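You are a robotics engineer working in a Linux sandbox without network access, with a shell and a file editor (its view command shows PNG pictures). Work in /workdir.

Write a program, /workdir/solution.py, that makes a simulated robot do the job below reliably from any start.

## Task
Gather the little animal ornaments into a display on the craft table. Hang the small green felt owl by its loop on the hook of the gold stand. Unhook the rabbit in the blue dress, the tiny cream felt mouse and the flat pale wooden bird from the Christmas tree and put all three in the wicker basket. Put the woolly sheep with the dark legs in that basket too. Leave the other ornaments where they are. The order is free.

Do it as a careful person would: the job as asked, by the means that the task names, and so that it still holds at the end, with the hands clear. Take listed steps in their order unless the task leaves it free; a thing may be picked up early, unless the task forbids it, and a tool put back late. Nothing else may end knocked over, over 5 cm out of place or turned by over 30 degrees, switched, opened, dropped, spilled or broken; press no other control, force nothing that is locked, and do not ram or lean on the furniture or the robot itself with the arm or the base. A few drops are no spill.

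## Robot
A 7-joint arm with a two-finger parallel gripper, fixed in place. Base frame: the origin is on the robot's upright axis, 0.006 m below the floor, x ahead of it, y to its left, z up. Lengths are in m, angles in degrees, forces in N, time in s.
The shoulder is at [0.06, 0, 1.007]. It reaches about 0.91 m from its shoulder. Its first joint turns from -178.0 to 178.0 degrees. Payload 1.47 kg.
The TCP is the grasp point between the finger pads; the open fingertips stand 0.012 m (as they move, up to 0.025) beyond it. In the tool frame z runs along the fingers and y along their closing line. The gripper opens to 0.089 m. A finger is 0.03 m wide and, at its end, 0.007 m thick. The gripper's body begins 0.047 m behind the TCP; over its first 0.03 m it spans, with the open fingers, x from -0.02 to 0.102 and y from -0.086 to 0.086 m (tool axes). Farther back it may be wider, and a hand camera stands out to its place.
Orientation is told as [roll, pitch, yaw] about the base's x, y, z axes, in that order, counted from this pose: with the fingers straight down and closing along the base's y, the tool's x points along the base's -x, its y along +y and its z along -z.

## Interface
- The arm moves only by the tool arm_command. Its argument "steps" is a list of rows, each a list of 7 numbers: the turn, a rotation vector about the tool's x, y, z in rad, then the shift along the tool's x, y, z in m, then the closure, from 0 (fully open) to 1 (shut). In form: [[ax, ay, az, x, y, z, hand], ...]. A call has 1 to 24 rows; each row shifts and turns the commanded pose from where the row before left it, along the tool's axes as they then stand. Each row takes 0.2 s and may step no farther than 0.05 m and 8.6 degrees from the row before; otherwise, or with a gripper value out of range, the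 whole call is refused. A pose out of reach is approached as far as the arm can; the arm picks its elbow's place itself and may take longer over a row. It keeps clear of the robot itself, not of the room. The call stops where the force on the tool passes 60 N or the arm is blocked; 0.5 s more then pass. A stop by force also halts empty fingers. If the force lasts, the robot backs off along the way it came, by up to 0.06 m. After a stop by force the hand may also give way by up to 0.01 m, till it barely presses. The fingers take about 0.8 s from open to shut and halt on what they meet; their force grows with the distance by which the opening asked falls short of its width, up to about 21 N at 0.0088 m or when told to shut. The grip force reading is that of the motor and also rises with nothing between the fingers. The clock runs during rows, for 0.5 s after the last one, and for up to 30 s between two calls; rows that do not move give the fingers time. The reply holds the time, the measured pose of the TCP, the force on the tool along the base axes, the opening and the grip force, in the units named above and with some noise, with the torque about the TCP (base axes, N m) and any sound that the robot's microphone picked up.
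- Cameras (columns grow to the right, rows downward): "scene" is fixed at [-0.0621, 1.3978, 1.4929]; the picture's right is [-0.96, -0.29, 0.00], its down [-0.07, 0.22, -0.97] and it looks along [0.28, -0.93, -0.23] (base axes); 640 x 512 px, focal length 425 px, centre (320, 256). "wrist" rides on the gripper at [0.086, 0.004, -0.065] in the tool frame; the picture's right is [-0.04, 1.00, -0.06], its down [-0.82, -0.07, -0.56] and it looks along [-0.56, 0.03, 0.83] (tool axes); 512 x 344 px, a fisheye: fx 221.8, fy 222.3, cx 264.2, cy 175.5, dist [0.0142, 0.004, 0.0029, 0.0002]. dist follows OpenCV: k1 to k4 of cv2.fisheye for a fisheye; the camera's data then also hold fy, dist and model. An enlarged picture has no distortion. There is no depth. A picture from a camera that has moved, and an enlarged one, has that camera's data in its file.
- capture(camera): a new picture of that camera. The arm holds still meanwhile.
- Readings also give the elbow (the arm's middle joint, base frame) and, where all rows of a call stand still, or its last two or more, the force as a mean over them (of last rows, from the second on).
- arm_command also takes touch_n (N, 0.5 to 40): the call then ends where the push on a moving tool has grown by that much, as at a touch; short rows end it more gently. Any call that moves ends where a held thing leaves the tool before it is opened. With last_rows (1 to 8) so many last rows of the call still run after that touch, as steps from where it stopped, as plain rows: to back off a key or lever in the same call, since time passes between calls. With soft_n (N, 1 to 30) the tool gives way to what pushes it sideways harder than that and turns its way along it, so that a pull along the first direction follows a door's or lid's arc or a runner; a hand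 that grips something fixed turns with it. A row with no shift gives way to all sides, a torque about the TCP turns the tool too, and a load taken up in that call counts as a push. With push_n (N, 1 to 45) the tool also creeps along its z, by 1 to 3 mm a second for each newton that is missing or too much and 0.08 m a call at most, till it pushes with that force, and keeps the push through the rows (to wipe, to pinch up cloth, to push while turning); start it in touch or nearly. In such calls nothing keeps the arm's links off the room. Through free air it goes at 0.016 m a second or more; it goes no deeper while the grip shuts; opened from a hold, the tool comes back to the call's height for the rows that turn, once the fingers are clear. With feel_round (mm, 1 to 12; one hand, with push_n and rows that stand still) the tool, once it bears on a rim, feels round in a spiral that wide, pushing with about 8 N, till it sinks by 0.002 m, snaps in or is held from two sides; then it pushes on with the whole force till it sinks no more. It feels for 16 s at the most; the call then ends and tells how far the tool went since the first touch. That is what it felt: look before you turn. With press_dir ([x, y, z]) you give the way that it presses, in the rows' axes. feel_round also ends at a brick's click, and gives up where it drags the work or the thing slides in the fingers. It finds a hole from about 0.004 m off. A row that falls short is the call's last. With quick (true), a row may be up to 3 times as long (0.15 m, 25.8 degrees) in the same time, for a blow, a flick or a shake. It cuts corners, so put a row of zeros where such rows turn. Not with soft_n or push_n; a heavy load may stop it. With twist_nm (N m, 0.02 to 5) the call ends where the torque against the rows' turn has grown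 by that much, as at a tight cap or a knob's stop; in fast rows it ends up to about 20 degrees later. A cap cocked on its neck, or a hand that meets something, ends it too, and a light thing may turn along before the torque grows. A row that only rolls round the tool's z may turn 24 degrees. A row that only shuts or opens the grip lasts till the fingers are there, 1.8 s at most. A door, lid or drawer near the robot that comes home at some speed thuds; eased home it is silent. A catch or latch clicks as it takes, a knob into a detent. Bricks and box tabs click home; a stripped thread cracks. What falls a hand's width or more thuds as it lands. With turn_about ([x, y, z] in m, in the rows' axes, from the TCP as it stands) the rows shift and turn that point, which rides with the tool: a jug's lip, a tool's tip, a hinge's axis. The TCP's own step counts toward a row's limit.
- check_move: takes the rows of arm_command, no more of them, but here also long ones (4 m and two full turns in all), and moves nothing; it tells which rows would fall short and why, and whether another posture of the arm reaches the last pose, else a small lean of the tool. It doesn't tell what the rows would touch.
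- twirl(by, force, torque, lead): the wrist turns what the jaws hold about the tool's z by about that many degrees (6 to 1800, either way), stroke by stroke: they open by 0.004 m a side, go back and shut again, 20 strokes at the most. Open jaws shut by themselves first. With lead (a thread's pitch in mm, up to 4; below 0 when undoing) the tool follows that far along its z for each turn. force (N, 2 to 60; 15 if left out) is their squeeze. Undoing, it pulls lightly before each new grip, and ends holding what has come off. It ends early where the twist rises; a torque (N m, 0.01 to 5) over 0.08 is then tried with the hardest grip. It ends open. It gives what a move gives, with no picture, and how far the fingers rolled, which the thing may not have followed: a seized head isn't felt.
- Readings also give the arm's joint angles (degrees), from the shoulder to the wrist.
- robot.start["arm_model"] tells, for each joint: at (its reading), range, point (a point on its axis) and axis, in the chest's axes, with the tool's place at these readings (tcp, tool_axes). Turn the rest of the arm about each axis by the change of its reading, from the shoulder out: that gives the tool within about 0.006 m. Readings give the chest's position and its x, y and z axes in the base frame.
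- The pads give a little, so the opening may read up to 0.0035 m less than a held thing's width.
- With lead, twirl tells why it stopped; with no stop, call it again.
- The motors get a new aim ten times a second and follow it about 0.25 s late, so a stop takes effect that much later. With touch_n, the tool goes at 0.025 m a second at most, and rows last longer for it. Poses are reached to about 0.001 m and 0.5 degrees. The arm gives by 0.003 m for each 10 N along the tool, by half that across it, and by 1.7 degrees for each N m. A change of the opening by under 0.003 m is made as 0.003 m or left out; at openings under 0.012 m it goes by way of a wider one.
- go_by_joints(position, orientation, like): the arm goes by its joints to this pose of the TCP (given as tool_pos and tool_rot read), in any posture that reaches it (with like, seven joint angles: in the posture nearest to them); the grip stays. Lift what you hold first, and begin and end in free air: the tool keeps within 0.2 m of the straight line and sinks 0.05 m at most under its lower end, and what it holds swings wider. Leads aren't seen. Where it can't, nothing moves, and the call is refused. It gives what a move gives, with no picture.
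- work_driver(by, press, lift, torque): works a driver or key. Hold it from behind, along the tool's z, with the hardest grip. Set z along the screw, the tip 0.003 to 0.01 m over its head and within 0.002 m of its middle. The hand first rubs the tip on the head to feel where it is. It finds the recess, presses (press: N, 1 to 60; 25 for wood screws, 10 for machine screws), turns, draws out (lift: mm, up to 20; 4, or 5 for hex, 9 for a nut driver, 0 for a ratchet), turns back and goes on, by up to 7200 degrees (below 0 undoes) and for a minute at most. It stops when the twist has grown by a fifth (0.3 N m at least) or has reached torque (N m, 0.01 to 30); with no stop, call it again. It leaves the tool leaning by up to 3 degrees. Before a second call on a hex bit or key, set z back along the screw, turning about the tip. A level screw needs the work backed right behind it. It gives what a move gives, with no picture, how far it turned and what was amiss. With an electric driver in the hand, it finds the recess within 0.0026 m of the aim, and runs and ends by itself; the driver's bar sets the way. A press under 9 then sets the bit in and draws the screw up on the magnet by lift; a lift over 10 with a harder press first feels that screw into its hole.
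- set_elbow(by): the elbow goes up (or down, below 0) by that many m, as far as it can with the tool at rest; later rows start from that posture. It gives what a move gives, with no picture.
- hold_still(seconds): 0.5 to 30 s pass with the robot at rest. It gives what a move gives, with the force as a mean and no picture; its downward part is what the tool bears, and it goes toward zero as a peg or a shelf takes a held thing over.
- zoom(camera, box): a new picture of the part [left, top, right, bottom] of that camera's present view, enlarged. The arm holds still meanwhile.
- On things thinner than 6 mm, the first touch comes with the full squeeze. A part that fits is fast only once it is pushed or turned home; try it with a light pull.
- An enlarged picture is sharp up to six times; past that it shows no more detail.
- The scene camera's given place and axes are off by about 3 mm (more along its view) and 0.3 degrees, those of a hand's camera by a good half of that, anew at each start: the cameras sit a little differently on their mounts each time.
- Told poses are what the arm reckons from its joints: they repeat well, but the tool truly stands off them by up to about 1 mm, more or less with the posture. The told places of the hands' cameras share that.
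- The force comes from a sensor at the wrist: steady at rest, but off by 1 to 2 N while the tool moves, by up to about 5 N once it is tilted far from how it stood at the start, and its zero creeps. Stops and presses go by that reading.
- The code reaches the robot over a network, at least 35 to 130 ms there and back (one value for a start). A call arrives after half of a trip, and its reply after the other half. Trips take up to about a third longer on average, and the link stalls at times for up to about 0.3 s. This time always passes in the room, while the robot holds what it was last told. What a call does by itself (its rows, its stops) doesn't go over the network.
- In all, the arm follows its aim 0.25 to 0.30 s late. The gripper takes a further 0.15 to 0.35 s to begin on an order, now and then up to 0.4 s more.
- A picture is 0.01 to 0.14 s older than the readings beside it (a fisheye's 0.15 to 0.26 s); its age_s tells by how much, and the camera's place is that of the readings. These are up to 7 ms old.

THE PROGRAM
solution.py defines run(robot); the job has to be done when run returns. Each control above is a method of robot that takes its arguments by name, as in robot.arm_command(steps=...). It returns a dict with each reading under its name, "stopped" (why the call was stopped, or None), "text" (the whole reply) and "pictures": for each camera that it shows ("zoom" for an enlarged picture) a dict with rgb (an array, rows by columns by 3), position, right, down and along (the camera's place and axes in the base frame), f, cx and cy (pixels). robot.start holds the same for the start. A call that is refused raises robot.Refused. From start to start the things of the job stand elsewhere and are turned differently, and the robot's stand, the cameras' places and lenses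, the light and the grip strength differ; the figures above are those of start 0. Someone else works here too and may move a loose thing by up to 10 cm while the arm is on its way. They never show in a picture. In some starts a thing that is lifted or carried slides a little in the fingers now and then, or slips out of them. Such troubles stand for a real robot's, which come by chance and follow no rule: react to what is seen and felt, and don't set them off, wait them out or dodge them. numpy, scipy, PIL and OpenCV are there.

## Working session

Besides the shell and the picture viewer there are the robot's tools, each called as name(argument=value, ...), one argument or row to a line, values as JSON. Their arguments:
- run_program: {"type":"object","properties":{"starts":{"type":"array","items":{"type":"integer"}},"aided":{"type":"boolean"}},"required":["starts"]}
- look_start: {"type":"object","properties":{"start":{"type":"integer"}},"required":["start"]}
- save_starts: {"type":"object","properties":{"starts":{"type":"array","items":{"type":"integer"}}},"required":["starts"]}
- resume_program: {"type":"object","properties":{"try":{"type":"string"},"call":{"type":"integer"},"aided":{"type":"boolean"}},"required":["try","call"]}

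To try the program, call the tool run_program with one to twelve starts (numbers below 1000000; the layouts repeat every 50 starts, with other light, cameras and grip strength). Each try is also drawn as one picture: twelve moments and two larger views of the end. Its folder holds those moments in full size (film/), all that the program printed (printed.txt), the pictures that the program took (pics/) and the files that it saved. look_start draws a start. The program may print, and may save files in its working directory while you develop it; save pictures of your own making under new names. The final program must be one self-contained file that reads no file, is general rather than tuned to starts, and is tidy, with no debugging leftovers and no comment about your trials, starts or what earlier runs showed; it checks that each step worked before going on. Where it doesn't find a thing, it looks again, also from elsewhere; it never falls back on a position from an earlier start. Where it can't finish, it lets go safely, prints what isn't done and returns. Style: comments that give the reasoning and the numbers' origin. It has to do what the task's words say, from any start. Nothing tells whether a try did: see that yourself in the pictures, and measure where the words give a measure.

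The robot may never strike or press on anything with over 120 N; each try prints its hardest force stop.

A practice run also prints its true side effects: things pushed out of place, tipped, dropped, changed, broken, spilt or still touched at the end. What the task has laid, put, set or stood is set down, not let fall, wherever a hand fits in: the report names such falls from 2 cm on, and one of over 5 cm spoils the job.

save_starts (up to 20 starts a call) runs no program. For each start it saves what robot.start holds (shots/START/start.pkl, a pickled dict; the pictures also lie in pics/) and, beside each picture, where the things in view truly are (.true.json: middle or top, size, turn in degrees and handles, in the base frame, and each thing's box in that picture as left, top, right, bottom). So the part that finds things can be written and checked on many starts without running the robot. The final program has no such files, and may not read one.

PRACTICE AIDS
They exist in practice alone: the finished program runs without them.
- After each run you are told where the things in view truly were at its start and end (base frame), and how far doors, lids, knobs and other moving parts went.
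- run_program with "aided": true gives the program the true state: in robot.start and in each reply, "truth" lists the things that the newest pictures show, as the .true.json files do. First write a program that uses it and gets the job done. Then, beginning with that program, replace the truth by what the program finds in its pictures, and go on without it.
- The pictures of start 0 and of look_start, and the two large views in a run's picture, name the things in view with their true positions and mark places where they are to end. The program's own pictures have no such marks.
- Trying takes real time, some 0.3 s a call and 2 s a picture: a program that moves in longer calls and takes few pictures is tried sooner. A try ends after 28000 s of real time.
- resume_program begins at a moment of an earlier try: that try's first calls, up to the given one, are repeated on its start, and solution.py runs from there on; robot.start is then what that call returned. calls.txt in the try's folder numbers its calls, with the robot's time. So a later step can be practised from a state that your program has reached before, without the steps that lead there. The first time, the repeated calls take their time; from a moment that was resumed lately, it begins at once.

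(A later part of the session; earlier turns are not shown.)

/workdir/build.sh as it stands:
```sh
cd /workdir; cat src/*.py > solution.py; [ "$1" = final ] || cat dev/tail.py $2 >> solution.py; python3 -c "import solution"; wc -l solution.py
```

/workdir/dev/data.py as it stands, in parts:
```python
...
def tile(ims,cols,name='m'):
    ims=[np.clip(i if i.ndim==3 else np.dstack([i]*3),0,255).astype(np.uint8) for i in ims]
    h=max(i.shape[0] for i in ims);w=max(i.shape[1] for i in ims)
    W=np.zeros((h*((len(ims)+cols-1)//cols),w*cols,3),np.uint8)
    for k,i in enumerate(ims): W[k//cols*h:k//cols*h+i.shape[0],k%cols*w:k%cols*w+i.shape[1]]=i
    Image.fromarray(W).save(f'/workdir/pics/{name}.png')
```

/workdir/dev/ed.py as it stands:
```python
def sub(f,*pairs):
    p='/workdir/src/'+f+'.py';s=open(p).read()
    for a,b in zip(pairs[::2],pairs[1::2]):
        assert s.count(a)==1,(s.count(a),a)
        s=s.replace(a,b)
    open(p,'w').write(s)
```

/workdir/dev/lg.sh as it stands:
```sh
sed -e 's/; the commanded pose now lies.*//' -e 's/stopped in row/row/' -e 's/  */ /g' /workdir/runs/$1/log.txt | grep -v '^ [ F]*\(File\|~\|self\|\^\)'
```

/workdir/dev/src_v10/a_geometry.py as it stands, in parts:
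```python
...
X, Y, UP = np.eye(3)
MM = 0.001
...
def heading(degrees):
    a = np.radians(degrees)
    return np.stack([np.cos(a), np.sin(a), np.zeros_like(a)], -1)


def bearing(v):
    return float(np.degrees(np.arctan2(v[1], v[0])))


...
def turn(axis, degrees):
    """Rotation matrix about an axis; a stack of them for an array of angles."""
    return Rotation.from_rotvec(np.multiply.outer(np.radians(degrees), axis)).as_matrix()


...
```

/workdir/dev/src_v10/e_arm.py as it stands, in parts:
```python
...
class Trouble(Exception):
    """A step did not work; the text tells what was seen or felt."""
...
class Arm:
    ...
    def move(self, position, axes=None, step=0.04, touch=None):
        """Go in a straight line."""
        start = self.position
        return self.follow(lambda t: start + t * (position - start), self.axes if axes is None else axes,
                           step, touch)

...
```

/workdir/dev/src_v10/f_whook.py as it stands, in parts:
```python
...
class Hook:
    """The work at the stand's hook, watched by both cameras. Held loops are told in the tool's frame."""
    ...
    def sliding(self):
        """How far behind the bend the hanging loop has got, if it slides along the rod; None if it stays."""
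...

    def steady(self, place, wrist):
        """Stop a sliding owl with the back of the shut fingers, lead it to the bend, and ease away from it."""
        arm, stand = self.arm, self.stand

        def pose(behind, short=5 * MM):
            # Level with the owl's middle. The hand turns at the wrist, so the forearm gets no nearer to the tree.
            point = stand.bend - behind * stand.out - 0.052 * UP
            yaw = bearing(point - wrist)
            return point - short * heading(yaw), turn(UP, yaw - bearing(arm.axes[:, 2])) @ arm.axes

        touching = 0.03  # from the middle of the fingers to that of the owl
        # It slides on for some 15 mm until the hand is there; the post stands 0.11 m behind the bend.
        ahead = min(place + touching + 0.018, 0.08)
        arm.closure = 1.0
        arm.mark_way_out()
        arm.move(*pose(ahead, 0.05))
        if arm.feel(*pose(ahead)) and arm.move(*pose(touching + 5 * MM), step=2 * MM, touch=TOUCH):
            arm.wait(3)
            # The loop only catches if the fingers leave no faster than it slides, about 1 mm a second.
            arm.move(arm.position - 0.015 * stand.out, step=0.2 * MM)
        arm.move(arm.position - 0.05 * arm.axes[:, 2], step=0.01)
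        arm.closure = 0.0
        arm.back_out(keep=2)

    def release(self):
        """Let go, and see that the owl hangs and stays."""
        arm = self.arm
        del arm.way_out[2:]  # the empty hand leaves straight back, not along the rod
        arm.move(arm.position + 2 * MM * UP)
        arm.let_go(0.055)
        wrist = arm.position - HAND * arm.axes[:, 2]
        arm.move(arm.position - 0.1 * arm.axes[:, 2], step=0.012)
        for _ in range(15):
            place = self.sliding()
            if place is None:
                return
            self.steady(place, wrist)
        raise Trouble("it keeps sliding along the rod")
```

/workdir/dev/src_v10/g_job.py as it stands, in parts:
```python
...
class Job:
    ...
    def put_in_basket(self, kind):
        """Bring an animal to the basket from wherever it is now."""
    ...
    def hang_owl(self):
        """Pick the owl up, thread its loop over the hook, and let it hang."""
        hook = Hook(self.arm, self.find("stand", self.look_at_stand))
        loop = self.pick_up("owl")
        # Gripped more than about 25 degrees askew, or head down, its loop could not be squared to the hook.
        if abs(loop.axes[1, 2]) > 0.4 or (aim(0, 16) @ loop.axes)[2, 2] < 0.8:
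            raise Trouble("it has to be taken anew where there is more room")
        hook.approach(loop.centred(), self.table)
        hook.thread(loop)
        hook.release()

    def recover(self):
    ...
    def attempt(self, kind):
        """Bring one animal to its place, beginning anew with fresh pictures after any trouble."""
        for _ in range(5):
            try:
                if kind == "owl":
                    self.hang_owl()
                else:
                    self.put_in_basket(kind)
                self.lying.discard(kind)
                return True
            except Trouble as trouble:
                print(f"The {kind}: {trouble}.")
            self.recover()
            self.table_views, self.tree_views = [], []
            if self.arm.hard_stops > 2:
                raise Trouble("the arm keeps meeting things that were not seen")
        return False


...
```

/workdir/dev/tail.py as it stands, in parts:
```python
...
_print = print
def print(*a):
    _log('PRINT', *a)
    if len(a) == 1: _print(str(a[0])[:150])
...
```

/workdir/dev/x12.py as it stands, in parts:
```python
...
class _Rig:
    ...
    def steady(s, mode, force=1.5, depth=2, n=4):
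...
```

```bash
cd /workdir; cat runs/083_start465/printed.txt; sh dev/lg.sh 083_start465 | sed -n 28,110p | cut -c1-190; for f in $(grep -l "sheep: it slipped" runs/*/printed.txt); do d=$(basename $(dirname $f)); echo "== $d: $(grep -c 'sheep was not seen' $f) notseen; $(tail -1 $f | cut -c1-50)"; done
```

```text
The owl: it slipped from the fingers.
pitch 8 yaw 8
The owl: stopped in row 2: the arm was blocked; the commanded pose is now the measured one.
The owl: the owl was not seen on the table.
The owl: the owl was not seen on the table.
The owl: the owl was not seen on the table.
False
 FIT Lying fit:sheep/2 likeness=0.55 middle=[0.419 0.33 0.763] yaw=213.29 origin=[0.401 0.322 0.763]
 FIT Lying fit:owl/2 likeness=0.79 middle=[0.418 0.326 0.764] yaw=310.84 origin=[0.435 0.307 0.764]
 FIT Loop lying_loop knot=[0.435 0.307 0.764] seen=[0.642 0.689]
 FIT Loop lying_loop knot=[0.402 0.346 0.759] seen=[0.226 0.056]
30 pick_up:1384 t42 [0.418 0.327 0.891] [ 22 8 21 120 -4 52 94] [ 0.2 -0.4 0. ] 0.058 0.0
 FIT Lying fit:owl/1 likeness=0.77 middle=[0.418 0.328 0.764] yaw=312.18 origin=[0.435 0.309 0.764]
32 pick_up:1390 t47 [0.418 0.326 0.82 ] [ 24 16 19 124 -8 41 97] [ 0.2 -0.1 0.2] 0.058 0.0
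33 pick_up:1392 t50 [0.417 0.328 0.773] [ 25 22 17 125 -11 34 100] [ 0. -0.1 0.8] 0.058 0.3 row 12: TOUCH
34 pick_up:1397 t50 [0.417 0.327 0.778] [ 25 21 17 125 -11 35 99] [ 0. -0.2 0.1] 0.058 0.1
35 take:808 t52 [0.417 0.327 0.778] [ 25 21 17 125 -11 35 99] [-0.1 -0.3 1. ] 0.0147 28.4
36 take:809 t54 [0.417 0.327 0.778] [ 25 21 17 125 -11 35 99] [-0.3 -0.1 1. ] 0.0145 27.8
37 pick_up:1400 t55 [0.418 0.326 0.82 ] [ 24 16 19 124 -8 41 97] [ 0.2 -0.2 0.1] 0.0147 28.0
38 pick_up:1400 t56 [0.418 0.326 0.868] [ 23 10 20 122 -5 48 95] [0.3 0. 0.3] 0.0 15.1 row 5: the held thing left the tool; the commanded pose is now the measured one
PRINT The owl: it slipped from the fingers.
39 to_table:1202 t60 [0.292 0.35 1.219] [ 30 -4 24 79 2 105 -2] [ 0.3 0. -0.2] 0.0 15.1
40 untwist:828 t61 [0.292 0.35 1.22 ] [ 46 -4 9 79 1 105 0] [ 0.1 0. -0.1] 0.0 15.4
41 set_down:1454 t62 [0.291 0.35 1.22 ] [ 46 -31 7 115 6 66 -4] [0.7 0. 0.4] 0.0 15.6
43 set_down:1457 t67 [-0.03 0.671 0.923] [ 86 48 22 56 -17 78 -83] [0. 0. 0.4] 0.0 15.4
44 set_down:1459 t72 [-0.03 0.671 0.805] [ 85 54 21 67 -19 63 -81] [0.2 0. 0.2] 0.0 15.4
45 set_down:1459 t74 [-0.029 0.671 0.776] [ 85 56 21 67 -20 60 -81] [ 0.3 -0.6 1. ] 0.0 15.4 row 8: TOUCH
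46 set_down:1460 t76 [-0.029 0.671 0.777] [ 85 56 21 67 -20 60 -81] [-0.2 0.9 2.2] 0.0196 0.0
47 set_down:1460 t78 [-0.03 0.671 0.775] [ 85 56 21 67 -20 60 -81] [-0.2 -0.3 0.5] 0.0396 0.4
48 set_down:1460 t80 [-0.03 0.671 0.775] [ 85 56 21 67 -20 60 -81] [-0.1 -0.4 0.2] 0.0596 0.1
49 to_table:1195 t83 [-0.031 0.671 0.924] [ 86 48 23 56 -18 78 -83] [ 0. -0.1 -0.1] 0.0596 0.0
50 to_table:1202 t87 [0.291 0.347 1.219] [ 53 -4 3 80 0 105 0] [ 0. -0.2 0.3] 0.0596 0.1
51 untwist:828 t88 [0.292 0.35 1.22 ] [ 53 -4 3 78 0 105 0] [ 0.1 -0.2 0. ] 0.0596 0.0
52 to_table:1202 t89 [0.292 0.35 1.22 ] [ 53 -4 3 78 0 105 0] [ 0. -0.2 0.1] 0.0596 0.1
53 untwist:828 t89 [0.292 0.35 1.22 ] [ 53 -4 3 78 0 105 0] [ 0. -0.3 -0.1] 0.0596 0.0
54 survey_table:1234 t92 [0.049 0.471 1.249] [ 69 -20 17 101 9 69 -6] [0.2 0. 0.4] 0.0596 0.1
56 survey_table:1234 t93 [0.112 0.346 1.149] [ 68 -49 8 137 11 61 -9] [ 0.3 -0.2 0.2] 0.0596 0.1
58 survey_table:1234 t95 [0.248 0.432 1.25 ] [ 56 -19 8 100 4 69 -3] [0.8 0. 0.4] 0.0596 0.1
60 survey_table:1234 t97 [0.253 0.291 1.15 ] [ 53 -48 2 138 3 60 -2] [ 0.6 -0.1 0.7] 0.0596 0.1
 FIT Lying basket/4 likeness=0.58 middle=[0.155 0.495 0.845] yaw=230.35 origin=[0.155 0.495 0.845]
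 FIT Lying basket/4 likeness=0.55 middle=[0.149 0.5 0.838] yaw=55.78 origin=[0.149 0.5 0.838]
 FIT Lying foot/4 likeness=0.82 middle=[0.581 0.44 0.778] yaw=238.3 origin=[0.581 0.44 0.778]
 FIT Lying foot/4 likeness=0.81 middle=[0.587 0.441 0.765] yaw=309.16 origin=[0.587 0.441 0.765]
62 look_at_stand:1311 t103 [0.448 0.277 1.111] [ 48 -31 -13 145 3 17 -13] [ 1.1 -0.5 0.5] 0.0596 0.0
64 look_at_stand:1311 t105 [0.389 0.346 1.163] [ 34 -32 13 137 -7 26 18] [ 1.5 -0.1 0.7] 0.0596 0.1
66 look_at_stand:1311 t106 [0.331 0.417 1.112] [ 18 -31 40 136 -16 26 48] [ 1. -0.1 0.9] 0.0596 0.1
 FIT Stand score=0.95 foot=[0.593 0.443 0.752] yaw=153.39 out=[-0.894 0.448 0. ] tip=[0.525 0.477 1.058] bend=[0.535 0.472 1.05 ]
 FIT Lying owl/4 likeness=0.69 middle=[0.365 0.22 0.767] yaw=399.36 origin=[0.384 0.236 0.767]
 FIT Lying owl/4 likeness=0.65 middle=[0.395 0.385 0.764] yaw=307.42 origin=[0.411 0.365 0.764]
69 look_at_animal:1261 t111 [0.272 0.241 0.904] [ 43 -39 9 167 2 34 14] [0.4 0. 0.4] 0.0888 0.0
71 look_at_animal:1261 t112 [0.337 0.152 0.904] [ 34 -41 -7 168 -4 34 -5] [ 0.6 -0.3 0.4] 0.0888 0.2
 FIT Lying owl/2 likeness=0.69 middle=[0.365 0.22 0.763] yaw=220.91 origin=[0.346 0.203 0.763]
 FIT Lying owl/2 likeness=0.41 middle=[0.331 0.134 0.766] yaw=141.41 origin=[0.312 0.15 0.766]
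 FIT Lying fit:sheep/2 likeness=0.77 middle=[0.361 0.219 0.765] yaw=315.99 origin=[0.373 0.204 0.765]
 FIT Lying fit:owl/2 likeness=0.69 middle=[0.365 0.22 0.763] yaw=221.16 origin=[0.346 0.203 0.763]
 FIT Lying fit:sheep/2 likeness=0.14 middle=[0.332 0.128 0.765] yaw=41.34 origin=[0.349 0.139 0.765]
 FIT Lying fit:owl/2 likeness=0.41 middle=[0.332 0.135 0.767] yaw=140.98 origin=[0.312 0.151 0.767]
73 look_at_animal:1261 t115 [0.299 0.385 0.903] [ 46 -8 13 144 -3 27 12] [ 0.4 -0.2 0. ] 0.0888 0.1
75 look_at_animal:1261 t117 [0.384 0.314 0.904] [ 42 -9 2 144 4 27 -9] [ 0.4 -0.1 0.4] 0.0888 0.1
 FIT Lying owl/2 likeness=0.69 middle=[0.393 0.384 0.766] yaw=307.02 origin=[0.409 0.363 0.766]
 FIT Lying owl/2 likeness=0.32 middle=[0.244 0.347 0.761] yaw=196.73 origin=[0.22 0.34 0.761]
 FIT Lying fit:sheep/2 likeness=0.51 middle=[0.392 0.379 0.764] yaw=400.23 origin=[0.409 0.39 0.764]
 FIT Lying fit:owl/2 likeness=0.69 middle=[0.394 0.384 0.765] yaw=306.99 origin=[0.409 0.364 0.765]
 FIT Loop lying_loop knot=[0.411 0.365 0.767] seen=[0.518 0.652]
 FIT Loop lying_loop knot=[0.376 0.4 0.772] seen=[0.093 0.094]
77 set_fingertips:1335 t121 [0.384 0.314 0.904] [ 42 -9 2 144 4 27 -9] [ 0.5 -0.2 0.5] 0.0 21.2
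78 set_fingertips:1336 t123 [0.398 0.387 0.926] [ 43 11 6 111 -2 59 13] [0.3 0. 0.1] 0.0 21.5
79 set_fingertips:1338 t128 [0.398 0.386 0.811] [ 46 21 3 118 -2 41 13] [0.2 0. 0.2] 0.0 21.4
80 set_fingertips:1338 t130 [0.399 0.387 0.806] [ 46 21 3 118 -2 41 13] [ 0.1 -0.1 0.4] 0.0 21.3 row 3: TOUCH
81 stroke:780 t135 [0.37 0.365 0.797] [ 46 17 4 126 -2 36 14] [0.4 0.1 1.6] 0.0 20.6
82 roll_over:1346 t137 [0.37 0.365 0.816] [ 46 14 4 126 -2 39 14] [ 0.1 -0.1 -0.2] 0.0 21.2
83 roll_over:1347 t140 [0.398 0.386 0.926] [ 45 10 4 111 -1 58 13] [ 0.1 -0.1 0.2] 0.0 21.2
 FIT Lying owl/4 likeness=0.69 middle=[0.365 0.22 0.767] yaw=399.36 origin=[0.384 0.236 0.767]
 FIT Lying owl/4 likeness=0.65 middle=[0.395 0.385 0.764] yaw=307.42 origin=[0.411 0.365 0.764]
84 look_at_animal:1261 t143 [0.273 0.242 0.904] [ 45 -39 6 167 -2 34 16] [ 0.4 -0.1 0.4] 0.0888 0.0
86 look_at_animal:1261 t145 [0.336 0.153 0.903] [ 37 -41 -11 168 -8 35 -2] [ 0.5 -0.1 0.3] 0.0888 0.0
 FIT Lying owl/2 likeness=0.69 middle=[0.365 0.219 0.762] yaw=218.96 origin=[0.346 0.204 0.762]
 FIT Lying owl/2 likeness=0.67 middle=[0.376 0.369 0.766] yaw=301.67 origin=[0.389 0.347 0.766]
 FIT Lying fit:sheep/2 likeness=0.76 middle=[0.361 0.219 0.765] yaw=315.62 origin=[0.373 0.204 0.765]
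 FIT Lying fit:owl/2 likeness=0.69 middle=[0.365 0.22 0.762] yaw=220.06 origin=[0.346 0.203 0.762]
88 look_at_animal:1261 t149 [0.301 0.384 0.904] [ 52 -8 7 144 -4 27 13] [0.4 0. 0.2] 0.0888 0.2
90 look_at_animal:1261 t151 [0.383 0.313 0.904] [ 47 -9 -3 144 2 27 -7] [0.6 0.1 0.4] 0.0888 0.0
 FIT Lying owl/2 likeness=0.79 middle=[0.376 0.37 0.765] yaw=304.47 origin=[0.39 0.349 0.765]
 FIT Lying owl/2 likeness=0.26 middle=[0.346 0.253 0.764] yaw=96.86 origin=[0.343 0.278 0.764]
 FIT Lying fit:sheep/2 likeness=0.58 middle=[0.376 0.375 0.765] yaw=205.35 origin=[0.357 0.369 0.765]
 FIT Lying fit:owl/2 likeness=0.79 middle=[0.375 0.371 0.766] yaw=305.01 origin=[0.39 0.35 0.766]
 FIT Loop lying_loop knot=[0.389 0.35 0.767] seen=[0.612 0.654]
 FIT Loop lying_loop knot=[0.362 0.392 0.761] seen=[0.185 0.081]
92 pick_up:1384 t155 [0.381 0.342 0.898] [ 43 -5 4 141 4 26 46] [0.4 0. 0.2] 0.0575 0.1
93 pick_up:1384 t157 [0.375 0.371 0.891] [ 43 8 7 120 -2 52 106] [0.2 0.1 0.2] 0.0575 0.0
== 031_start105: 0 notseen; All five animals are in their places.
== 031_start116: 4 notseen; Not done: the sheep.
== 033_start157: 0 notseen; sheep True
== 036_start215: 0 notseen; All five animals are in their places.
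== 037_start277: 0 notseen; All five animals are in their places.
== 038_start324: 0 notseen; All five animals are in their places.
== 041_start372: 0 notseen; Not done: the sheep, the owl.
== 041_start377: 0 notseen; All five animals are in their places.
== 044_start173: 0 notseen; sheep True
== 045_start414: 0 notseen; All five animals are in their places.
== 049_start450: 0 notseen; All five animals are in their places.
== 049_start455: 0 notseen; All five animals are in their places.
```

```bash
cd /workdir/dev; ls -t *.py | head -12; cat ed.py; for f in x9.py x10.py x11.py; do echo "--- $f"; tail -25 $f | cut -c1-200; done 2>/dev/null | tail -70
```

```text
x12.py
xo.py
t_sil.py
t_sil2.py
t_sil3.py
t_sil0.py
t_468b.py
t_st.py
t_468.py
t_slide.py
t_bk3.py
t_bk2.py
def sub(f,*pairs):
    p='/workdir/src/'+f+'.py';s=open(p).read()
    for a,b in zip(pairs[::2],pairs[1::2]):
        assert s.count(a)==1,(s.count(a),a)
        s=s.replace(a,b)
    open(p,'w').write(s)
--- x9.py
    rnd = np.random.default_rng(int(abs(robot.start['tool_pos'][0]) * 1e4))
    for k, kind in enumerate(('mouse', 'bird', 'rabbit')):
        try:
            job.unhook(job.find_hanging(kind)); job.to_table()
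            arm.swing(job.hub(), aim(azimuth(job.hub()), 60))
            spot = bare_spot(TableView(arm.picture()), job.table) + rnd.uniform(0.09, 0.13) * UP
            arm.swing(spot + 0.05 * UP, aim(azimuth(spot) + rnd.uniform(-60, 60), rnd.uniform(70, 90)))
            arm.move(spot)
            arm.grip(0.06); arm.wait(2); arm.closure = 0.0
            print(f'{kind} dropped at {spot}')
            job.to_table()
        except Trouble as e:
            print('trouble ' + str(e)); job.recover()
    job.survey_table()
    def mouse(m): arm.close_up(m, 0.12)
    def bird(m): arm.close_up(m, 0.12)
    def rabbit(m): arm.close_up(m, 0.12)
    for f in mouse, bird, rabbit:
        middle = np.array(_T[_NAMES[f.__name__]]['centre'])
        if abs(middle[2] - job.table) > 0.1: continue
        out = azimuth(middle)
        over = polar(out, min(radial(middle), radial(job.foot.middle) - 0.15), job.table + 0.24)
        for aside in (0.07, -0.04):
            arm.place_camera(over + aside * heading(out + 90), aim(out, 72))
            f(middle)
--- x10.py
        try:
            job.find('basket', job.look_at_basket)
            job.pick_up(kind)
            origin, R = basket_frame(job.basket, job.table)
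            e = unit(level(arm.position - origin)) @ turn(UP, -20 if kind == 'sheep' else 5)
            end = min((origin + t * e for t in np.arange(0, 0.3, 0.002)), key=lambda p: abs(beside_basket(p, job.basket)[0]))
            e = beside_basket(end, job.basket)[1]
            spot = end + 0.095 * e
            yaw = azimuth(spot) + wrap(bearing(e) + 90 + rnd.uniform(-40, 40) - azimuth(spot), 180)
            axes = table_grip(spot, {yaw: 0}, 0.06, job.basket, job.foot).axes
            arm.swing(spot + 0.15 * UP, axes); arm.feel(spot); arm.let_go(0.06); arm.move(spot + 0.15 * UP)
            arm.grip(0)
            end += rnd.uniform(0.018, 0.03) * e
            axes = table_grip(end, {bearing(e): 0, bearing(e) + 180: 0}, 0, job.basket, job.foot).axes
            low = (hand_depth(axes, 0) + 0.006) * UP
            arm.swing(spot + 0.05 * e + 0.12 * UP, axes); arm.feel(spot + 0.05 * e + low, axes)
            arm.feel(end + low)
            arm.move(arm.position + 0.04 * e + 0.02 * UP, step=0.01); arm.move(arm.position + 0.12 * UP)
            arm.closure = 0.0
        except Trouble as e:
            print('trouble ' + str(e)); job.recover()
        job.survey_table()
        print('---', kind)
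        print(f'{kind} {job.attempt(kind)}'); job.recover()
    job.recover()
--- x11.py

def _run(robot):
    job = Job(robot); job.table_end = 37.2; job.survey_table()
    job.hemmed_in.add("owl")
    _print(job.attempt("owl")); job.recover()
```

```bash
cd /workdir/dev; python3 - <<'E'
from ed import *
sub('f_whook',
'''    def steady(self, place, wrist):
        """Stop a sliding owl with the back of the shut fingers, lead it to the bend, and ease away from it."""
        arm, stand = self.arm, self.stand

        def pose(behind, short=5 * MM):
            # Level with the owl's middle. The hand turns at the wrist, so the forearm gets no nearer to the tree.
            point = stand.bend - behind * stand.out - 0.052 * UP
            yaw = bearing(point - wrist)
            return point - short * heading(yaw), turn(UP, yaw - bearing(arm.axes[:, 2])) @ arm.axes
''',
'''    def steady(self, place, wrist, short):
        """Stop a sliding owl with the back of the shut fingers, lead it to the bend, and ease away from it.

        The TCP stays so far short of the owl's middle.
        """
        arm, stand = self.arm, self.stand

        def pose(behind, back=short):
            # Level with the owl's middle. The hand turns at the wrist, so the forearm gets no nearer to the tree.
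            point = stand.bend - behind * stand.out - 0.05 * UP
            yaw = bearing(point - wrist)
            return point - back * heading(yaw), turn(UP, yaw - bearing(arm.axes[:, 2])) @ arm.axes
''',
'''            # The loop only catches if the fingers leave no faster than it slides, about 1 mm a second.
            arm.move(arm.position - 0.015 * stand.out, step=0.2 * MM)
''',
'''            # The loop only catches if the fingers leave no faster than it slides, 1 to 3 mm a second.
            arm.move(arm.position - 0.015 * stand.out, step=0.25 * MM)
''',
'''        """Let go, and see that the owl hangs and stays."""
''','''        """Let go, and see that the owl hangs. False if it does not come to rest."""
''',
'''        for _ in range(15):
            place = self.sliding()
            if place is None:
                return
            self.steady(place, wrist)
        raise Trouble("it keeps sliding along the rod")
''',
'''        # The rod falls a little toward the post. Whether a sliding loop catches on it again is largely
        # chance, so there are many tries, each with the owl touched at another place than in the last.
        for short in np.tile([0.013, 0.009, 0.017], 13):
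            place = self.sliding()
            if place is None:
                return True
            self.steady(place, wrist, short)
        print("The owl: it hangs, but was not seen to stop sliding along the rod.")
        return False
''')
sub('g_job',
'''        """Pick the owl up, thread its loop over the hook, and let it hang."""
''','''        """Pick the owl up, thread its loop over the hook, and let it hang. Tell whether it stays there."""
''',
'''        hook.release()
''','''        return hook.release()
''',
'''                if kind == "owl":
                    self.hang_owl()
                else:
                    self.put_in_basket(kind)
                self.lying.discard(kind)
''','''                if kind == "owl":
                    return self.hang_owl()
                self.put_in_basket(kind)
                self.lying.discard(kind)
''')
E
cat > x13.py <<'E'

_st = Hook.steady; _N = []
def _steady(self, place, wrist, short):
    _N.append('%.0f' % (1e3 * place)); _st(self, place, wrist, short)
Hook.steady = _steady
_r0 = _run
def _run(robot):
    _r0(robot); _print('steadied', len(_N), *_N[:12])
E
cd ..; sh build.sh dev dev/x13.py
```

```text
1712 solution.py
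```

run_program(
  starts=[453,454,455,460,462,465,468,470,471,472,473,474],
)

```text
start 453: the program ran to its end; ended at 485 s after 281 calls; force stops 0; side effects: none; picture: runs/086_start453/film.png
truly, at the start (base frame, m): felt owl ornament middle [0.524, 0.017, 0.772], turned 4.0 degrees; display stand hook top [0.719, 0.054, 1.061], turned -158.0 degrees; wooden bird ornament middle [0.265, -0.476, 1.39], turned -87.0 degrees; wicker basket middle [0.461, 0.336, 0.807], turned -65.0 degrees; felt rabbit ornament middle [0.268, -0.561, 1.589], turned -87.0 degrees; felt mouse ornament middle [0.303, -0.487, 1.517], turned -87.0 degrees; felt sheep ornament middle [0.405, -0.019, 0.771], turned 5.0 degrees
truly, at the end (base frame, m): felt owl ornament middle [0.714, 0.068, 1.022], turned 133.0 degrees; display stand hook top [0.719, 0.054, 1.061], turned -159.0 degrees; wooden bird ornament middle [0.409, 0.388, 0.775], turned -38.0 degrees; wicker basket middle [0.463, 0.337, 0.807], turned -65.0 degrees; felt rabbit ornament middle [0.463, 0.309, 0.789], turned 14.0 degrees; felt mouse ornament middle [0.515, 0.305, 0.775], turned 102.0 degrees; felt sheep ornament middle [0.492, 0.364, 0.779], turned 118.0 degrees
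truly, parts that move: green fold-out ornament cover turns from 0 (shut) to 355 (open) degrees: -0 at the start, -0 to -0 on the way, -0 at the end; brown fold-out ornament cover turns from 0 (shut) to 355 (open) degrees: 354.8 at the start, 354.8 to 354.8 on the way, 354.8 at the end
All five animals are in their places.
steadied 1 30

start 454: the program ran to its end; ended at 487 s after 269 calls; force stops 0; side effects: none; picture: runs/086_start454/film.png
truly, at the start (base frame, m): felt owl ornament middle [0.535, 0.016, 0.783], turned 3.0 degrees; display stand hook top [0.754, 0.037, 1.072], turned -177.0 degrees; wicker basket middle [0.524, 0.333, 0.817], turned 80.0 degrees; felt rabbit ornament middle [0.258, -0.551, 1.6], turned -89.0 degrees; felt mouse ornament middle [0.296, -0.479, 1.528], turned -89.0 degrees; felt sheep ornament middle [0.416, -0.014, 0.782], turned 5.0 degrees
truly, at the end (base frame, m): felt owl ornament middle [0.752, 0.047, 1.033], turned 129.0 degrees; display stand hook top [0.753, 0.037, 1.072], turned -176.0 degrees; wooden bird ornament middle [0.529, 0.416, 0.811], turned -93.0 degrees; wicker basket middle [0.525, 0.334, 0.817], turned 80.0 degrees; felt rabbit ornament middle [0.515, 0.321, 0.806], turned 25.0 degrees; felt mouse ornament middle [0.494, 0.324, 0.79], turned -111.0 degrees; felt sheep ornament middle [0.56, 0.333, 0.79], turned 83.0 degrees
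truly, parts that move: green fold-out ornament cover turns from 0 (shut) to 355 (open) degrees: -0 at the start, -0 to -0 on the way, -0 at the end; right table drawer slides from 0 (shut) to 320 (open) mm: 0 at the start, 0 to 0 on the way, 0 at the end; brown fold-out ornament cover turns from 0 (shut) to 355 (open) degrees: 354.8 at the start, 354.8 to 354.8 on the way, 354.8 at the end
All five animals are in their places.
steadied 0

start 455: the program ran to its end; ended at 499 s after 282 calls; force stops 0; side effects: none; picture: runs/086_start455/film.png
truly, at the start (base frame, m): felt owl ornament middle [0.532, -0.006, 0.78], turned -1.0 degrees; display stand hook top [0.76, 0.032, 1.069], turned 161.0 degrees; wicker basket middle [0.487, 0.367, 0.813], turned -86.0 degrees; felt rabbit ornament middle [0.227, -0.562, 1.596], turned -92.0 degrees; felt mouse ornament middle [0.269, -0.491, 1.524], turned -92.0 degrees; felt sheep ornament middle [0.407, -0.032, 0.779], turned 1.0 degrees
truly, at the end (base frame, m): felt owl ornament middle [0.762, 0.038, 1.029], turned 92.0 degrees; display stand hook top [0.76, 0.032, 1.069], turned 161.0 degrees; wooden bird ornament middle [0.478, 0.45, 0.806], turned -79.0 degrees; wicker basket middle [0.488, 0.367, 0.813], turned -86.0 degrees; felt rabbit ornament middle [0.487, 0.352, 0.803], turned 57.0 degrees; felt mouse ornament middle [0.453, 0.346, 0.787], turned -111.0 degrees; felt sheep ornament middle [0.524, 0.365, 0.786], turned 102.0 degrees
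truly, parts that move: green fold-out ornament cover turns from 0 (shut) to 355 (open) degrees: -0 at the start, -0 to -0 on the way, -0 at the end; right table drawer slides from 0 (shut) to 320 (open) mm: 0 at the start, 0 to 0 on the way, 0 at the end; brown fold-out ornament cover turns from 0 (shut) to 355 (open) degrees: 354.8 at the start, 354.8 to 354.8 on the way, 354.8 at the end
All five animals are in their places.
steadied 1 24

start 460: the program ran to its end; ended at 498 s after 277 calls; force stops 0; side effects: none; picture: runs/086_start460/film.png
truly, at the start (base frame, m): felt owl ornament middle [0.407, 0.584, 0.78], turned 51.0 degrees; display stand hook top [0.491, 0.744, 1.069], turned -114.0 degrees; wooden bird ornament middle [0.592, 0.059, 1.398], turned -40.0 degrees; wicker basket middle [0.181, 0.68, 0.816], turned -14.0 degrees; felt rabbit ornament middle [0.656, 0.003, 1.597], turned -40.0 degrees; felt mouse ornament middle [0.626, 0.079, 1.525], turned -40.0 degrees; felt sheep ornament middle [0.352, 0.473, 0.779], turned 52.0 degrees; large lace bow middle [0.511, -0.051, 1.133], turned -40.0 degrees; large ribbon bow middle [0.54, -0.128, 1.246], turned -40.0 degrees; pink paper honeycomb drop middle [0.577, -0.117, 1.071], turned -40.0 degrees; knitted skate ornament middle [0.608, -0.17, 1.332], turned -40.0 degrees; white paper honeycomb drop middle [0.569, -0.229, 1.056], turned -40.0 degrees; large bead garland middle [0.733, -0.123, 1.23]
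truly, at the end (base frame, m): felt owl ornament middle [0.481, 0.747, 1.03], turned -175.0 degrees; display stand hook top [0.491, 0.744, 1.069], turned -114.0 degrees; wooden bird ornament middle [0.211, 0.788, 0.8], turned 39.0 degrees; wicker basket middle [0.188, 0.769, 0.816], turned -14.0 degrees; felt rabbit ornament middle [0.13, 0.786, 0.79], turned -30.0 degrees; felt mouse ornament middle [0.241, 0.778, 0.788], turned 132.0 degrees; felt sheep ornament middle [0.199, 0.803, 0.787], turned 169.0 degrees
truly, parts that move: right table drawer slides from 0 (shut) to 320 (open) mm: 0 at the start, 0 to 0 on the way, 0 at the end; green fold-out ornament cover turns from 0 (shut) to 355 (open) degrees: -0 at the start, -0 to -0 on the way, -0 at the end; brown fold-out ornament cover turns from 0 (shut) to 355 (open) degrees: 354.8 at the start, 354.8 to 354.8 on the way, 354.8 at the end
All five animals are in their places.
steadied 0

start 462: the program ran to its end; ended at 565 s after 303 calls; force stops 0; side effects: none; picture: runs/086_start462/film.png
truly, at the start (base frame, m): felt owl ornament middle [0.511, 0.417, 0.776], turned 39.0 degrees; display stand hook top [0.63, 0.553, 1.064], turned -129.0 degrees; wicker basket middle [0.245, 0.644, 0.809], turned -39.0 degrees; felt rabbit ornament middle [0.634, -0.205, 1.592], turned -52.0 degrees; felt mouse ornament middle [0.621, -0.124, 1.52], turned -52.0 degrees; felt sheep ornament middle [0.432, 0.317, 0.774], turned 41.0 degrees; large lace bow middle [0.481, -0.228, 1.128], turned -52.0 degrees; large ribbon bow middle [0.495, -0.309, 1.241], turned -52.0 degrees; pink paper honeycomb drop middle [0.533, -0.306, 1.066], turned -52.0 degrees; knitted skate ornament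 middle [0.553, -0.364, 1.327], turned -52.0 degrees
truly, at the end (base frame, m): felt owl ornament middle [0.62, 0.562, 1.025], turned 163.0 degrees; display stand hook top [0.63, 0.553, 1.064], turned -129.0 degrees; wooden bird ornament middle [0.184, 0.703, 0.802], turned -7.0 degrees; wicker basket middle [0.246, 0.645, 0.809], turned -39.0 degrees; felt rabbit ornament middle [0.246, 0.656, 0.795], turned -126.0 degrees; felt mouse ornament middle [0.25, 0.678, 0.782], turned 98.0 degrees; felt sheep ornament middle [0.268, 0.641, 0.782], turned -43.0 degrees
truly, parts that move: green fold-out ornament cover turns from 0 (shut) to 355 (open) degrees: -0 at the start, -0 to -0 on the way, -0 at the end; right table drawer slides from 0 (shut) to 320 (open) mm: 0 at the start, 0 to 0 on the way, 0 at the end; brown fold-out ornament cover turns from 0 (shut) to 355 (open) degrees: 354.8 at the start, 354.8 to 354.8 on the way, 354.8 at the end
All five animals are in their places.
steadied 2 24 33

start 465: the program ran to its end; ended at 505 s after 287 calls; force stops 0; side effects: bird wood is still touched; picture: runs/086_start465/film.png
truly, at the start (base frame, m): felt owl ornament middle [0.431, 0.313, 0.765], turned 46.0 degrees; display stand hook top [0.553, 0.463, 1.054], turned -117.0 degrees; wooden bird ornament middle [0.568, -0.226, 1.382], turned -45.0 degrees; wicker basket middle [0.152, 0.501, 0.799], turned 50.0 degrees; felt rabbit ornament middle [0.626, -0.288, 1.581], turned -45.0 degrees; felt mouse ornament middle [0.603, -0.209, 1.509], turned -45.0 degrees; felt sheep ornament middle [0.366, 0.208, 0.764], turned 47.0 degrees; large lace bow middle [0.477, -0.328, 1.118], turned -45.0 degrees; teal paper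 honeycomb ball middle [0.732, -0.006, 1.294], turned -45.0 degrees; large ribbon bow middle [0.5, -0.407, 1.23], turned -45.0 degrees; pink paper honeycomb drop middle [0.537, -0.4, 1.055], turned -45.0 degrees; knitted skate ornament middle [0.564, -0.456, 1.317], turned -45.0 degrees; mint bauble middle [0.689, -0.169, 1.576], turned -45.0 degrees; bauble middle [0.744, 0.156, 1.035], turned -45.0 degrees; large bead garland middle [0.692, -0.42, 1.214]
truly, at the end (base frame, m): felt owl ornament middle [0.431, 0.313, 0.765], turned 46.0 degrees; display stand hook top [0.553, 0.463, 1.054], turned -117.0 degrees; wooden bird ornament middle [0.356, 0.268, 1.388], turned 45.0 degrees; wicker basket middle [0.152, 0.501, 0.799], turned 50.0 degrees; felt rabbit ornament middle [0.626, -0.288, 1.581], turned -45.0 degrees; felt mouse ornament middle [0.114, 0.506, 0.772], turned -141.0 degrees; felt sheep ornament middle [0.399, 0.693, 0.764], turned -145.0 degrees
truly, parts that move: green fold-out ornament cover turns from 0 (shut) to 355 (open) degrees: -0 at the start, -0 to -0 on the way, -0 at the end; brown fold-out ornament cover turns from 0 (shut) to 355 (open) degrees: 354.8 at the start, 354.8 to 354.8 on the way, 354.8 at the end
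The sheep: it slipped from the fingers.
The sheep: it was not seen in the basket.
The sheep: the fingers did not meet the table where it was seen.
The sheep: the fingers did not meet the table where it was seen.
The sheep: the arm fell short of a pose.
The sheep: the fingers did not meet the table where it was seen.
The bird: go_by_joints was refused: it found no way there; nothing moved.
On the way back: go_by_joints was refused: it found no way there; nothing moved.
On the way back: go_by_joints was refused: it found no way there; nothing moved.
On the way back: go_by_joints was refused: it found no way there; nothing moved.
Stopped: the arm could not get back over the table.
Not done: the sheep, the bird, the rabbit, the owl.
steadied 0

start 468: the program ran to its end; ended at 967 s after 478 calls; force stops 0; side effects: none; picture: runs/086_start468/film.png
truly, at the start (base frame, m): felt owl ornament middle [0.398, 0.332, 0.772], turned 42.0 degrees; display stand hook top [0.553, 0.486, 1.061], turned -148.0 degrees; wooden bird ornament middle [0.5, -0.215, 1.39], turned -49.0 degrees; wicker basket middle [0.216, 0.457, 0.808], turned -32.0 degrees; felt rabbit ornament middle [0.555, -0.281, 1.589], turned -49.0 degrees; felt mouse ornament middle [0.537, -0.2, 1.517], turned -49.0 degrees; felt sheep ornament middle [0.327, 0.231, 0.771], turned 43.0 degrees; large lace bow middle [0.403, -0.311, 1.125], turned -49.0 degrees; teal paper honeycomb ball middle [0.678, -0.007, 1.302], turned -49.0 degrees; large ribbon bow middle [0.421, -0.392, 1.238], turned -49.0 degrees; pink paper honeycomb drop middle [0.459, -0.387, 1.063], turned -49.0 degrees
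truly, at the end (base frame, m): felt owl ornament middle [0.548, 0.496, 1.022], turned 144.0 degrees; display stand hook top [0.554, 0.487, 1.061], turned -148.0 degrees; wooden bird ornament middle [0.14, 0.465, 0.775], turned 8.0 degrees; wicker basket middle [0.217, 0.458, 0.808], turned -32.0 degrees; felt rabbit ornament middle [0.225, 0.441, 0.788], turned 28.0 degrees; felt mouse ornament middle [0.289, 0.454, 0.775], turned 144.0 degrees; felt sheep ornament middle [0.226, 0.498, 0.779], turned 156.0 degrees
truly, parts that move: green fold-out ornament cover turns from 0 (shut) to 355 (open) degrees: -0 at the start, -0 to -0 on the way, -0 at the end
The owl: it slipped from the fingers.
All five animals are in their places.
steadied 13 30 34 34 34 35 34 33 33 34 35 35 34

start 470: the program ran to its end; ended at 713 s after 446 calls; force stops 0; side effects: display stand was pushed out of place; picture: runs/086_start470/film.png
truly, at the start (base frame, m): felt owl ornament middle [0.422, 0.373, 0.764], turned 44.0 degrees; display stand hook top [0.535, 0.528, 1.053], turned -126.0 degrees; wicker basket middle [0.214, 0.467, 0.798], turned 127.0 degrees; felt rabbit ornament middle [0.575, -0.239, 1.581], turned -49.0 degrees; felt mouse ornament middle [0.558, -0.159, 1.509], turned -49.0 degrees; felt sheep ornament middle [0.349, 0.273, 0.763], turned 43.0 degrees; large lace bow middle [0.423, -0.269, 1.117], turned -49.0 degrees; large ribbon bow middle [0.44, -0.349, 1.23], turned -49.0 degrees; teal paper honeycomb ball middle [0.7, 0.034, 1.294], turned -49.0 degrees; pink paper honeycomb drop middle [0.479, -0.345, 1.055], turned -49.0 degrees; knitted skate ornament middle [0.501, -0.402, 1.316], turned -49.0 degrees
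truly, at the end (base frame, m): felt owl ornament middle [0.446, 0.458, 1.013], turned -135.0 degrees; display stand hook top [0.412, 0.444, 1.053], turned -67.0 degrees; wooden bird ornament middle [0.233, 0.385, 0.766], turned 114.0 degrees; wicker basket middle [0.216, 0.467, 0.798], turned 128.0 degrees; felt rabbit ornament middle [0.206, 0.476, 0.782], turned -123.0 degrees; felt mouse ornament middle [0.19, 0.437, 0.768], turned -51.0 degrees; felt sheep ornament middle [0.229, 0.515, 0.771], turned -177.0 degrees
truly, parts that move: green fold-out ornament cover turns from 0 (shut) to 355 (open) degrees: -0 at the start, -0 to -0 on the way, -0 at the end
The owl: the loop did not go over the hook.
On the way back: it slipped from the fingers.
The owl: the stand was not seen on the table.
The owl: the stand was not seen on the table.
The owl: the stand was not seen on the table.
The owl: the stand was not seen on the table.
Not done: the owl.
steadied 0

start 471: the program ran to its end; ended at 445 s after 268 calls; force stops 0; side effects: none; picture: runs/086_start471/film.png
truly, at the start (base frame, m): felt owl ornament middle [0.397, 0.401, 0.768], turned 49.0 degrees; display stand hook top [0.509, 0.559, 1.057], turned -150.0 degrees; wicker basket middle [0.181, 0.522, 0.802], turned -69.0 degrees; felt rabbit ornament middle [0.602, -0.196, 1.584], turned -44.0 degrees; felt mouse ornament middle [0.578, -0.117, 1.512], turned -44.0 degrees; felt sheep ornament middle [0.333, 0.296, 0.767], turned 48.0 degrees; large lace bow middle [0.453, -0.238, 1.121], turned -44.0 degrees; large ribbon bow middle [0.477, -0.317, 1.234], turned -44.0 degrees; teal paper honeycomb ball middle [0.703, 0.087, 1.297], turned -44.0 degrees;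 pink paper honeycomb drop middle [0.515, -0.309, 1.058], turned -44.0 degrees; knitted skate ornament middle [0.542, -0.365, 1.32], turned -44.0 degrees
truly, at the end (base frame, m): felt owl ornament middle [0.505, 0.569, 1.018], turned 157.0 degrees; display stand hook top [0.51, 0.56, 1.057], turned -150.0 degrees; wooden bird ornament middle [0.185, 0.614, 0.77], turned -72.0 degrees; wicker basket middle [0.182, 0.522, 0.802], turned -69.0 degrees; felt rabbit ornament middle [0.176, 0.512, 0.791], turned -11.0 degrees; felt mouse ornament middle [0.2, 0.565, 0.775], turned -83.0 degrees; felt sheep ornament middle [0.188, 0.516, 0.774], turned -72.0 degrees
truly, parts that move: green fold-out ornament cover turns from 0 (shut) to 355 (open) degrees: -0 at the start, -0 to -0 on the way, -0 at the end; brown fold-out ornament cover turns from 0 (shut) to 355 (open) degrees: 354.8 at the start, 354.8 to 354.8 on the way, 354.8 at the end
All five animals are in their places.
steadied 0

start 472: the program ran to its end; ended at 466 s after 274 calls; force stops 0; side effects: none; picture: runs/086_start472/film.png
truly, at the start (base frame, m): felt owl ornament middle [0.4, 0.323, 0.776], turned 49.0 degrees; display stand hook top [0.503, 0.506, 1.065], turned -149.0 degrees; wooden bird ornament middle [0.546, -0.212, 1.394], turned -44.0 degrees; wicker basket middle [0.176, 0.493, 0.813], turned 30.0 degrees; felt rabbit ornament middle [0.606, -0.273, 1.593], turned -44.0 degrees; felt mouse ornament middle [0.581, -0.195, 1.521], turned -44.0 degrees; felt sheep ornament middle [0.338, 0.218, 0.776], turned 49.0 degrees; large lace bow middle [0.457, -0.316, 1.13], turned -44.0 degrees; teal paper honeycomb ball middle [0.707, 0.009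, 1.306], turned -44.0 degrees; large ribbon bow middle [0.481, -0.395, 1.242], turned -44.0 degrees; pink paper honeycomb drop middle [0.518, -0.387, 1.067], turned -44.0 degrees
truly, at the end (base frame, m): felt owl ornament middle [0.498, 0.515, 1.026], turned 154.0 degrees; display stand hook top [0.504, 0.506, 1.065], turned -150.0 degrees; wooden bird ornament middle [0.27, 0.521, 0.779], turned -129.0 degrees; wicker basket middle [0.176, 0.493, 0.813], turned 30.0 degrees; felt rabbit ornament middle [0.157, 0.489, 0.797], turned -20.0 degrees; felt mouse ornament middle [0.149, 0.51, 0.784], turned -161.0 degrees; felt sheep ornament middle [0.179, 0.538, 0.784], turned -152.0 degrees
truly, parts that move: green fold-out ornament cover turns from 0 (shut) to 355 (open) degrees: -0 at the start, -0 to -0 on the way, -0 at the end; brown fold-out ornament cover turns from 0 (shut) to 355 (open) degrees: 354.8 at the start, 354.8 to 354.8 on the way, 354.8 at the end
All five animals are in their places.
steadied 0

start 473: the program ran to its end; ended at 502 s after 286 calls; force stops 0; side effects: none; picture: runs/086_start473/film.png
truly, at the start (base frame, m): felt owl ornament middle [0.532, -0.026, 0.783], turned -1.0 degrees; display stand hook top [0.769, 0.01, 1.072], turned 162.0 degrees; wooden bird ornament middle [0.236, -0.497, 1.401], turned -92.0 degrees; wicker basket middle [0.477, 0.141, 0.817], turned 172.0 degrees; felt rabbit ornament middle [0.232, -0.582, 1.6], turned -92.0 degrees; felt mouse ornament middle [0.273, -0.511, 1.528], turned -92.0 degrees; felt sheep ornament middle [0.411, -0.051, 0.782], turned 1.0 degrees
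truly, at the end (base frame, m): felt owl ornament middle [0.772, 0.02, 1.033], turned 93.0 degrees; display stand hook top [0.769, 0.011, 1.072], turned 162.0 degrees; wooden bird ornament middle [0.412, 0.098, 0.786], turned -81.0 degrees; wicker basket middle [0.477, 0.141, 0.817], turned 172.0 degrees; felt rabbit ornament middle [0.456, 0.153, 0.813], turned -124.0 degrees; felt mouse ornament middle [0.473, 0.103, 0.786], turned -21.0 degrees; felt sheep ornament middle [0.472, 0.173, 0.79], turned 166.0 degrees
truly, parts that move: green fold-out ornament cover turns from 0 (shut) to 355 (open) degrees: -0 at the start, -0 to -0 on the way, -0 at the end
All five animals are in their places.
steadied 1 27

start 474: the program ran to its end; ended at 471 s after 265 calls; force stops 0; side effects: none; picture: runs/086_start474/film.png
truly, at the start (base frame, m): felt owl ornament middle [0.43, 0.324, 0.779], turned 43.0 degrees; display stand hook top [0.573, 0.482, 1.068], turned -135.0 degrees; wooden bird ornament middle [0.526, -0.223, 1.397], turned -50.0 degrees; wicker basket middle [0.136, 0.615, 0.812], turned 112.0 degrees; felt rabbit ornament middle [0.579, -0.289, 1.596], turned -50.0 degrees; felt mouse ornament middle [0.563, -0.209, 1.524], turned -49.0 degrees; felt sheep ornament middle [0.354, 0.224, 0.779], turned 47.0 degrees; large lace bow middle [0.428, -0.318, 1.132], turned -50.0 degrees; teal paper honeycomb ball middle [0.706, -0.017, 1.309], turned -50.0 degrees; large ribbon bow middle [0.444, -0.399, 1.245], turned -50.0 degrees; pink paper honeycomb drop middle [0.482, -0.394, 1.07], turned -50.0 degrees
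truly, at the end (base frame, m): felt owl ornament middle [0.566, 0.49, 1.029], turned 167.0 degrees; display stand hook top [0.573, 0.482, 1.068], turned -135.0 degrees; wooden bird ornament middle [0.166, 0.547, 0.805], turned 149.0 degrees; wicker basket middle [0.135, 0.617, 0.812], turned 112.0 degrees; felt rabbit ornament middle [0.115, 0.604, 0.792], turned 49.0 degrees; felt mouse ornament middle [0.17, 0.587, 0.786], turned 74.0 degrees; felt sheep ornament middle [0.167, 0.638, 0.786], turned 123.0 degrees
truly, parts that move: green fold-out ornament cover turns from 0 (shut) to 355 (open) degrees: -0 at the start, -0 to -0 on the way, -0 at the end; brown fold-out ornament cover turns from 0 (shut) to 355 (open) degrees: 354.8 at the start, 354.8 to 354.8 on the way, 354.8 at the end
All five animals are in their places.
steadied 0
```

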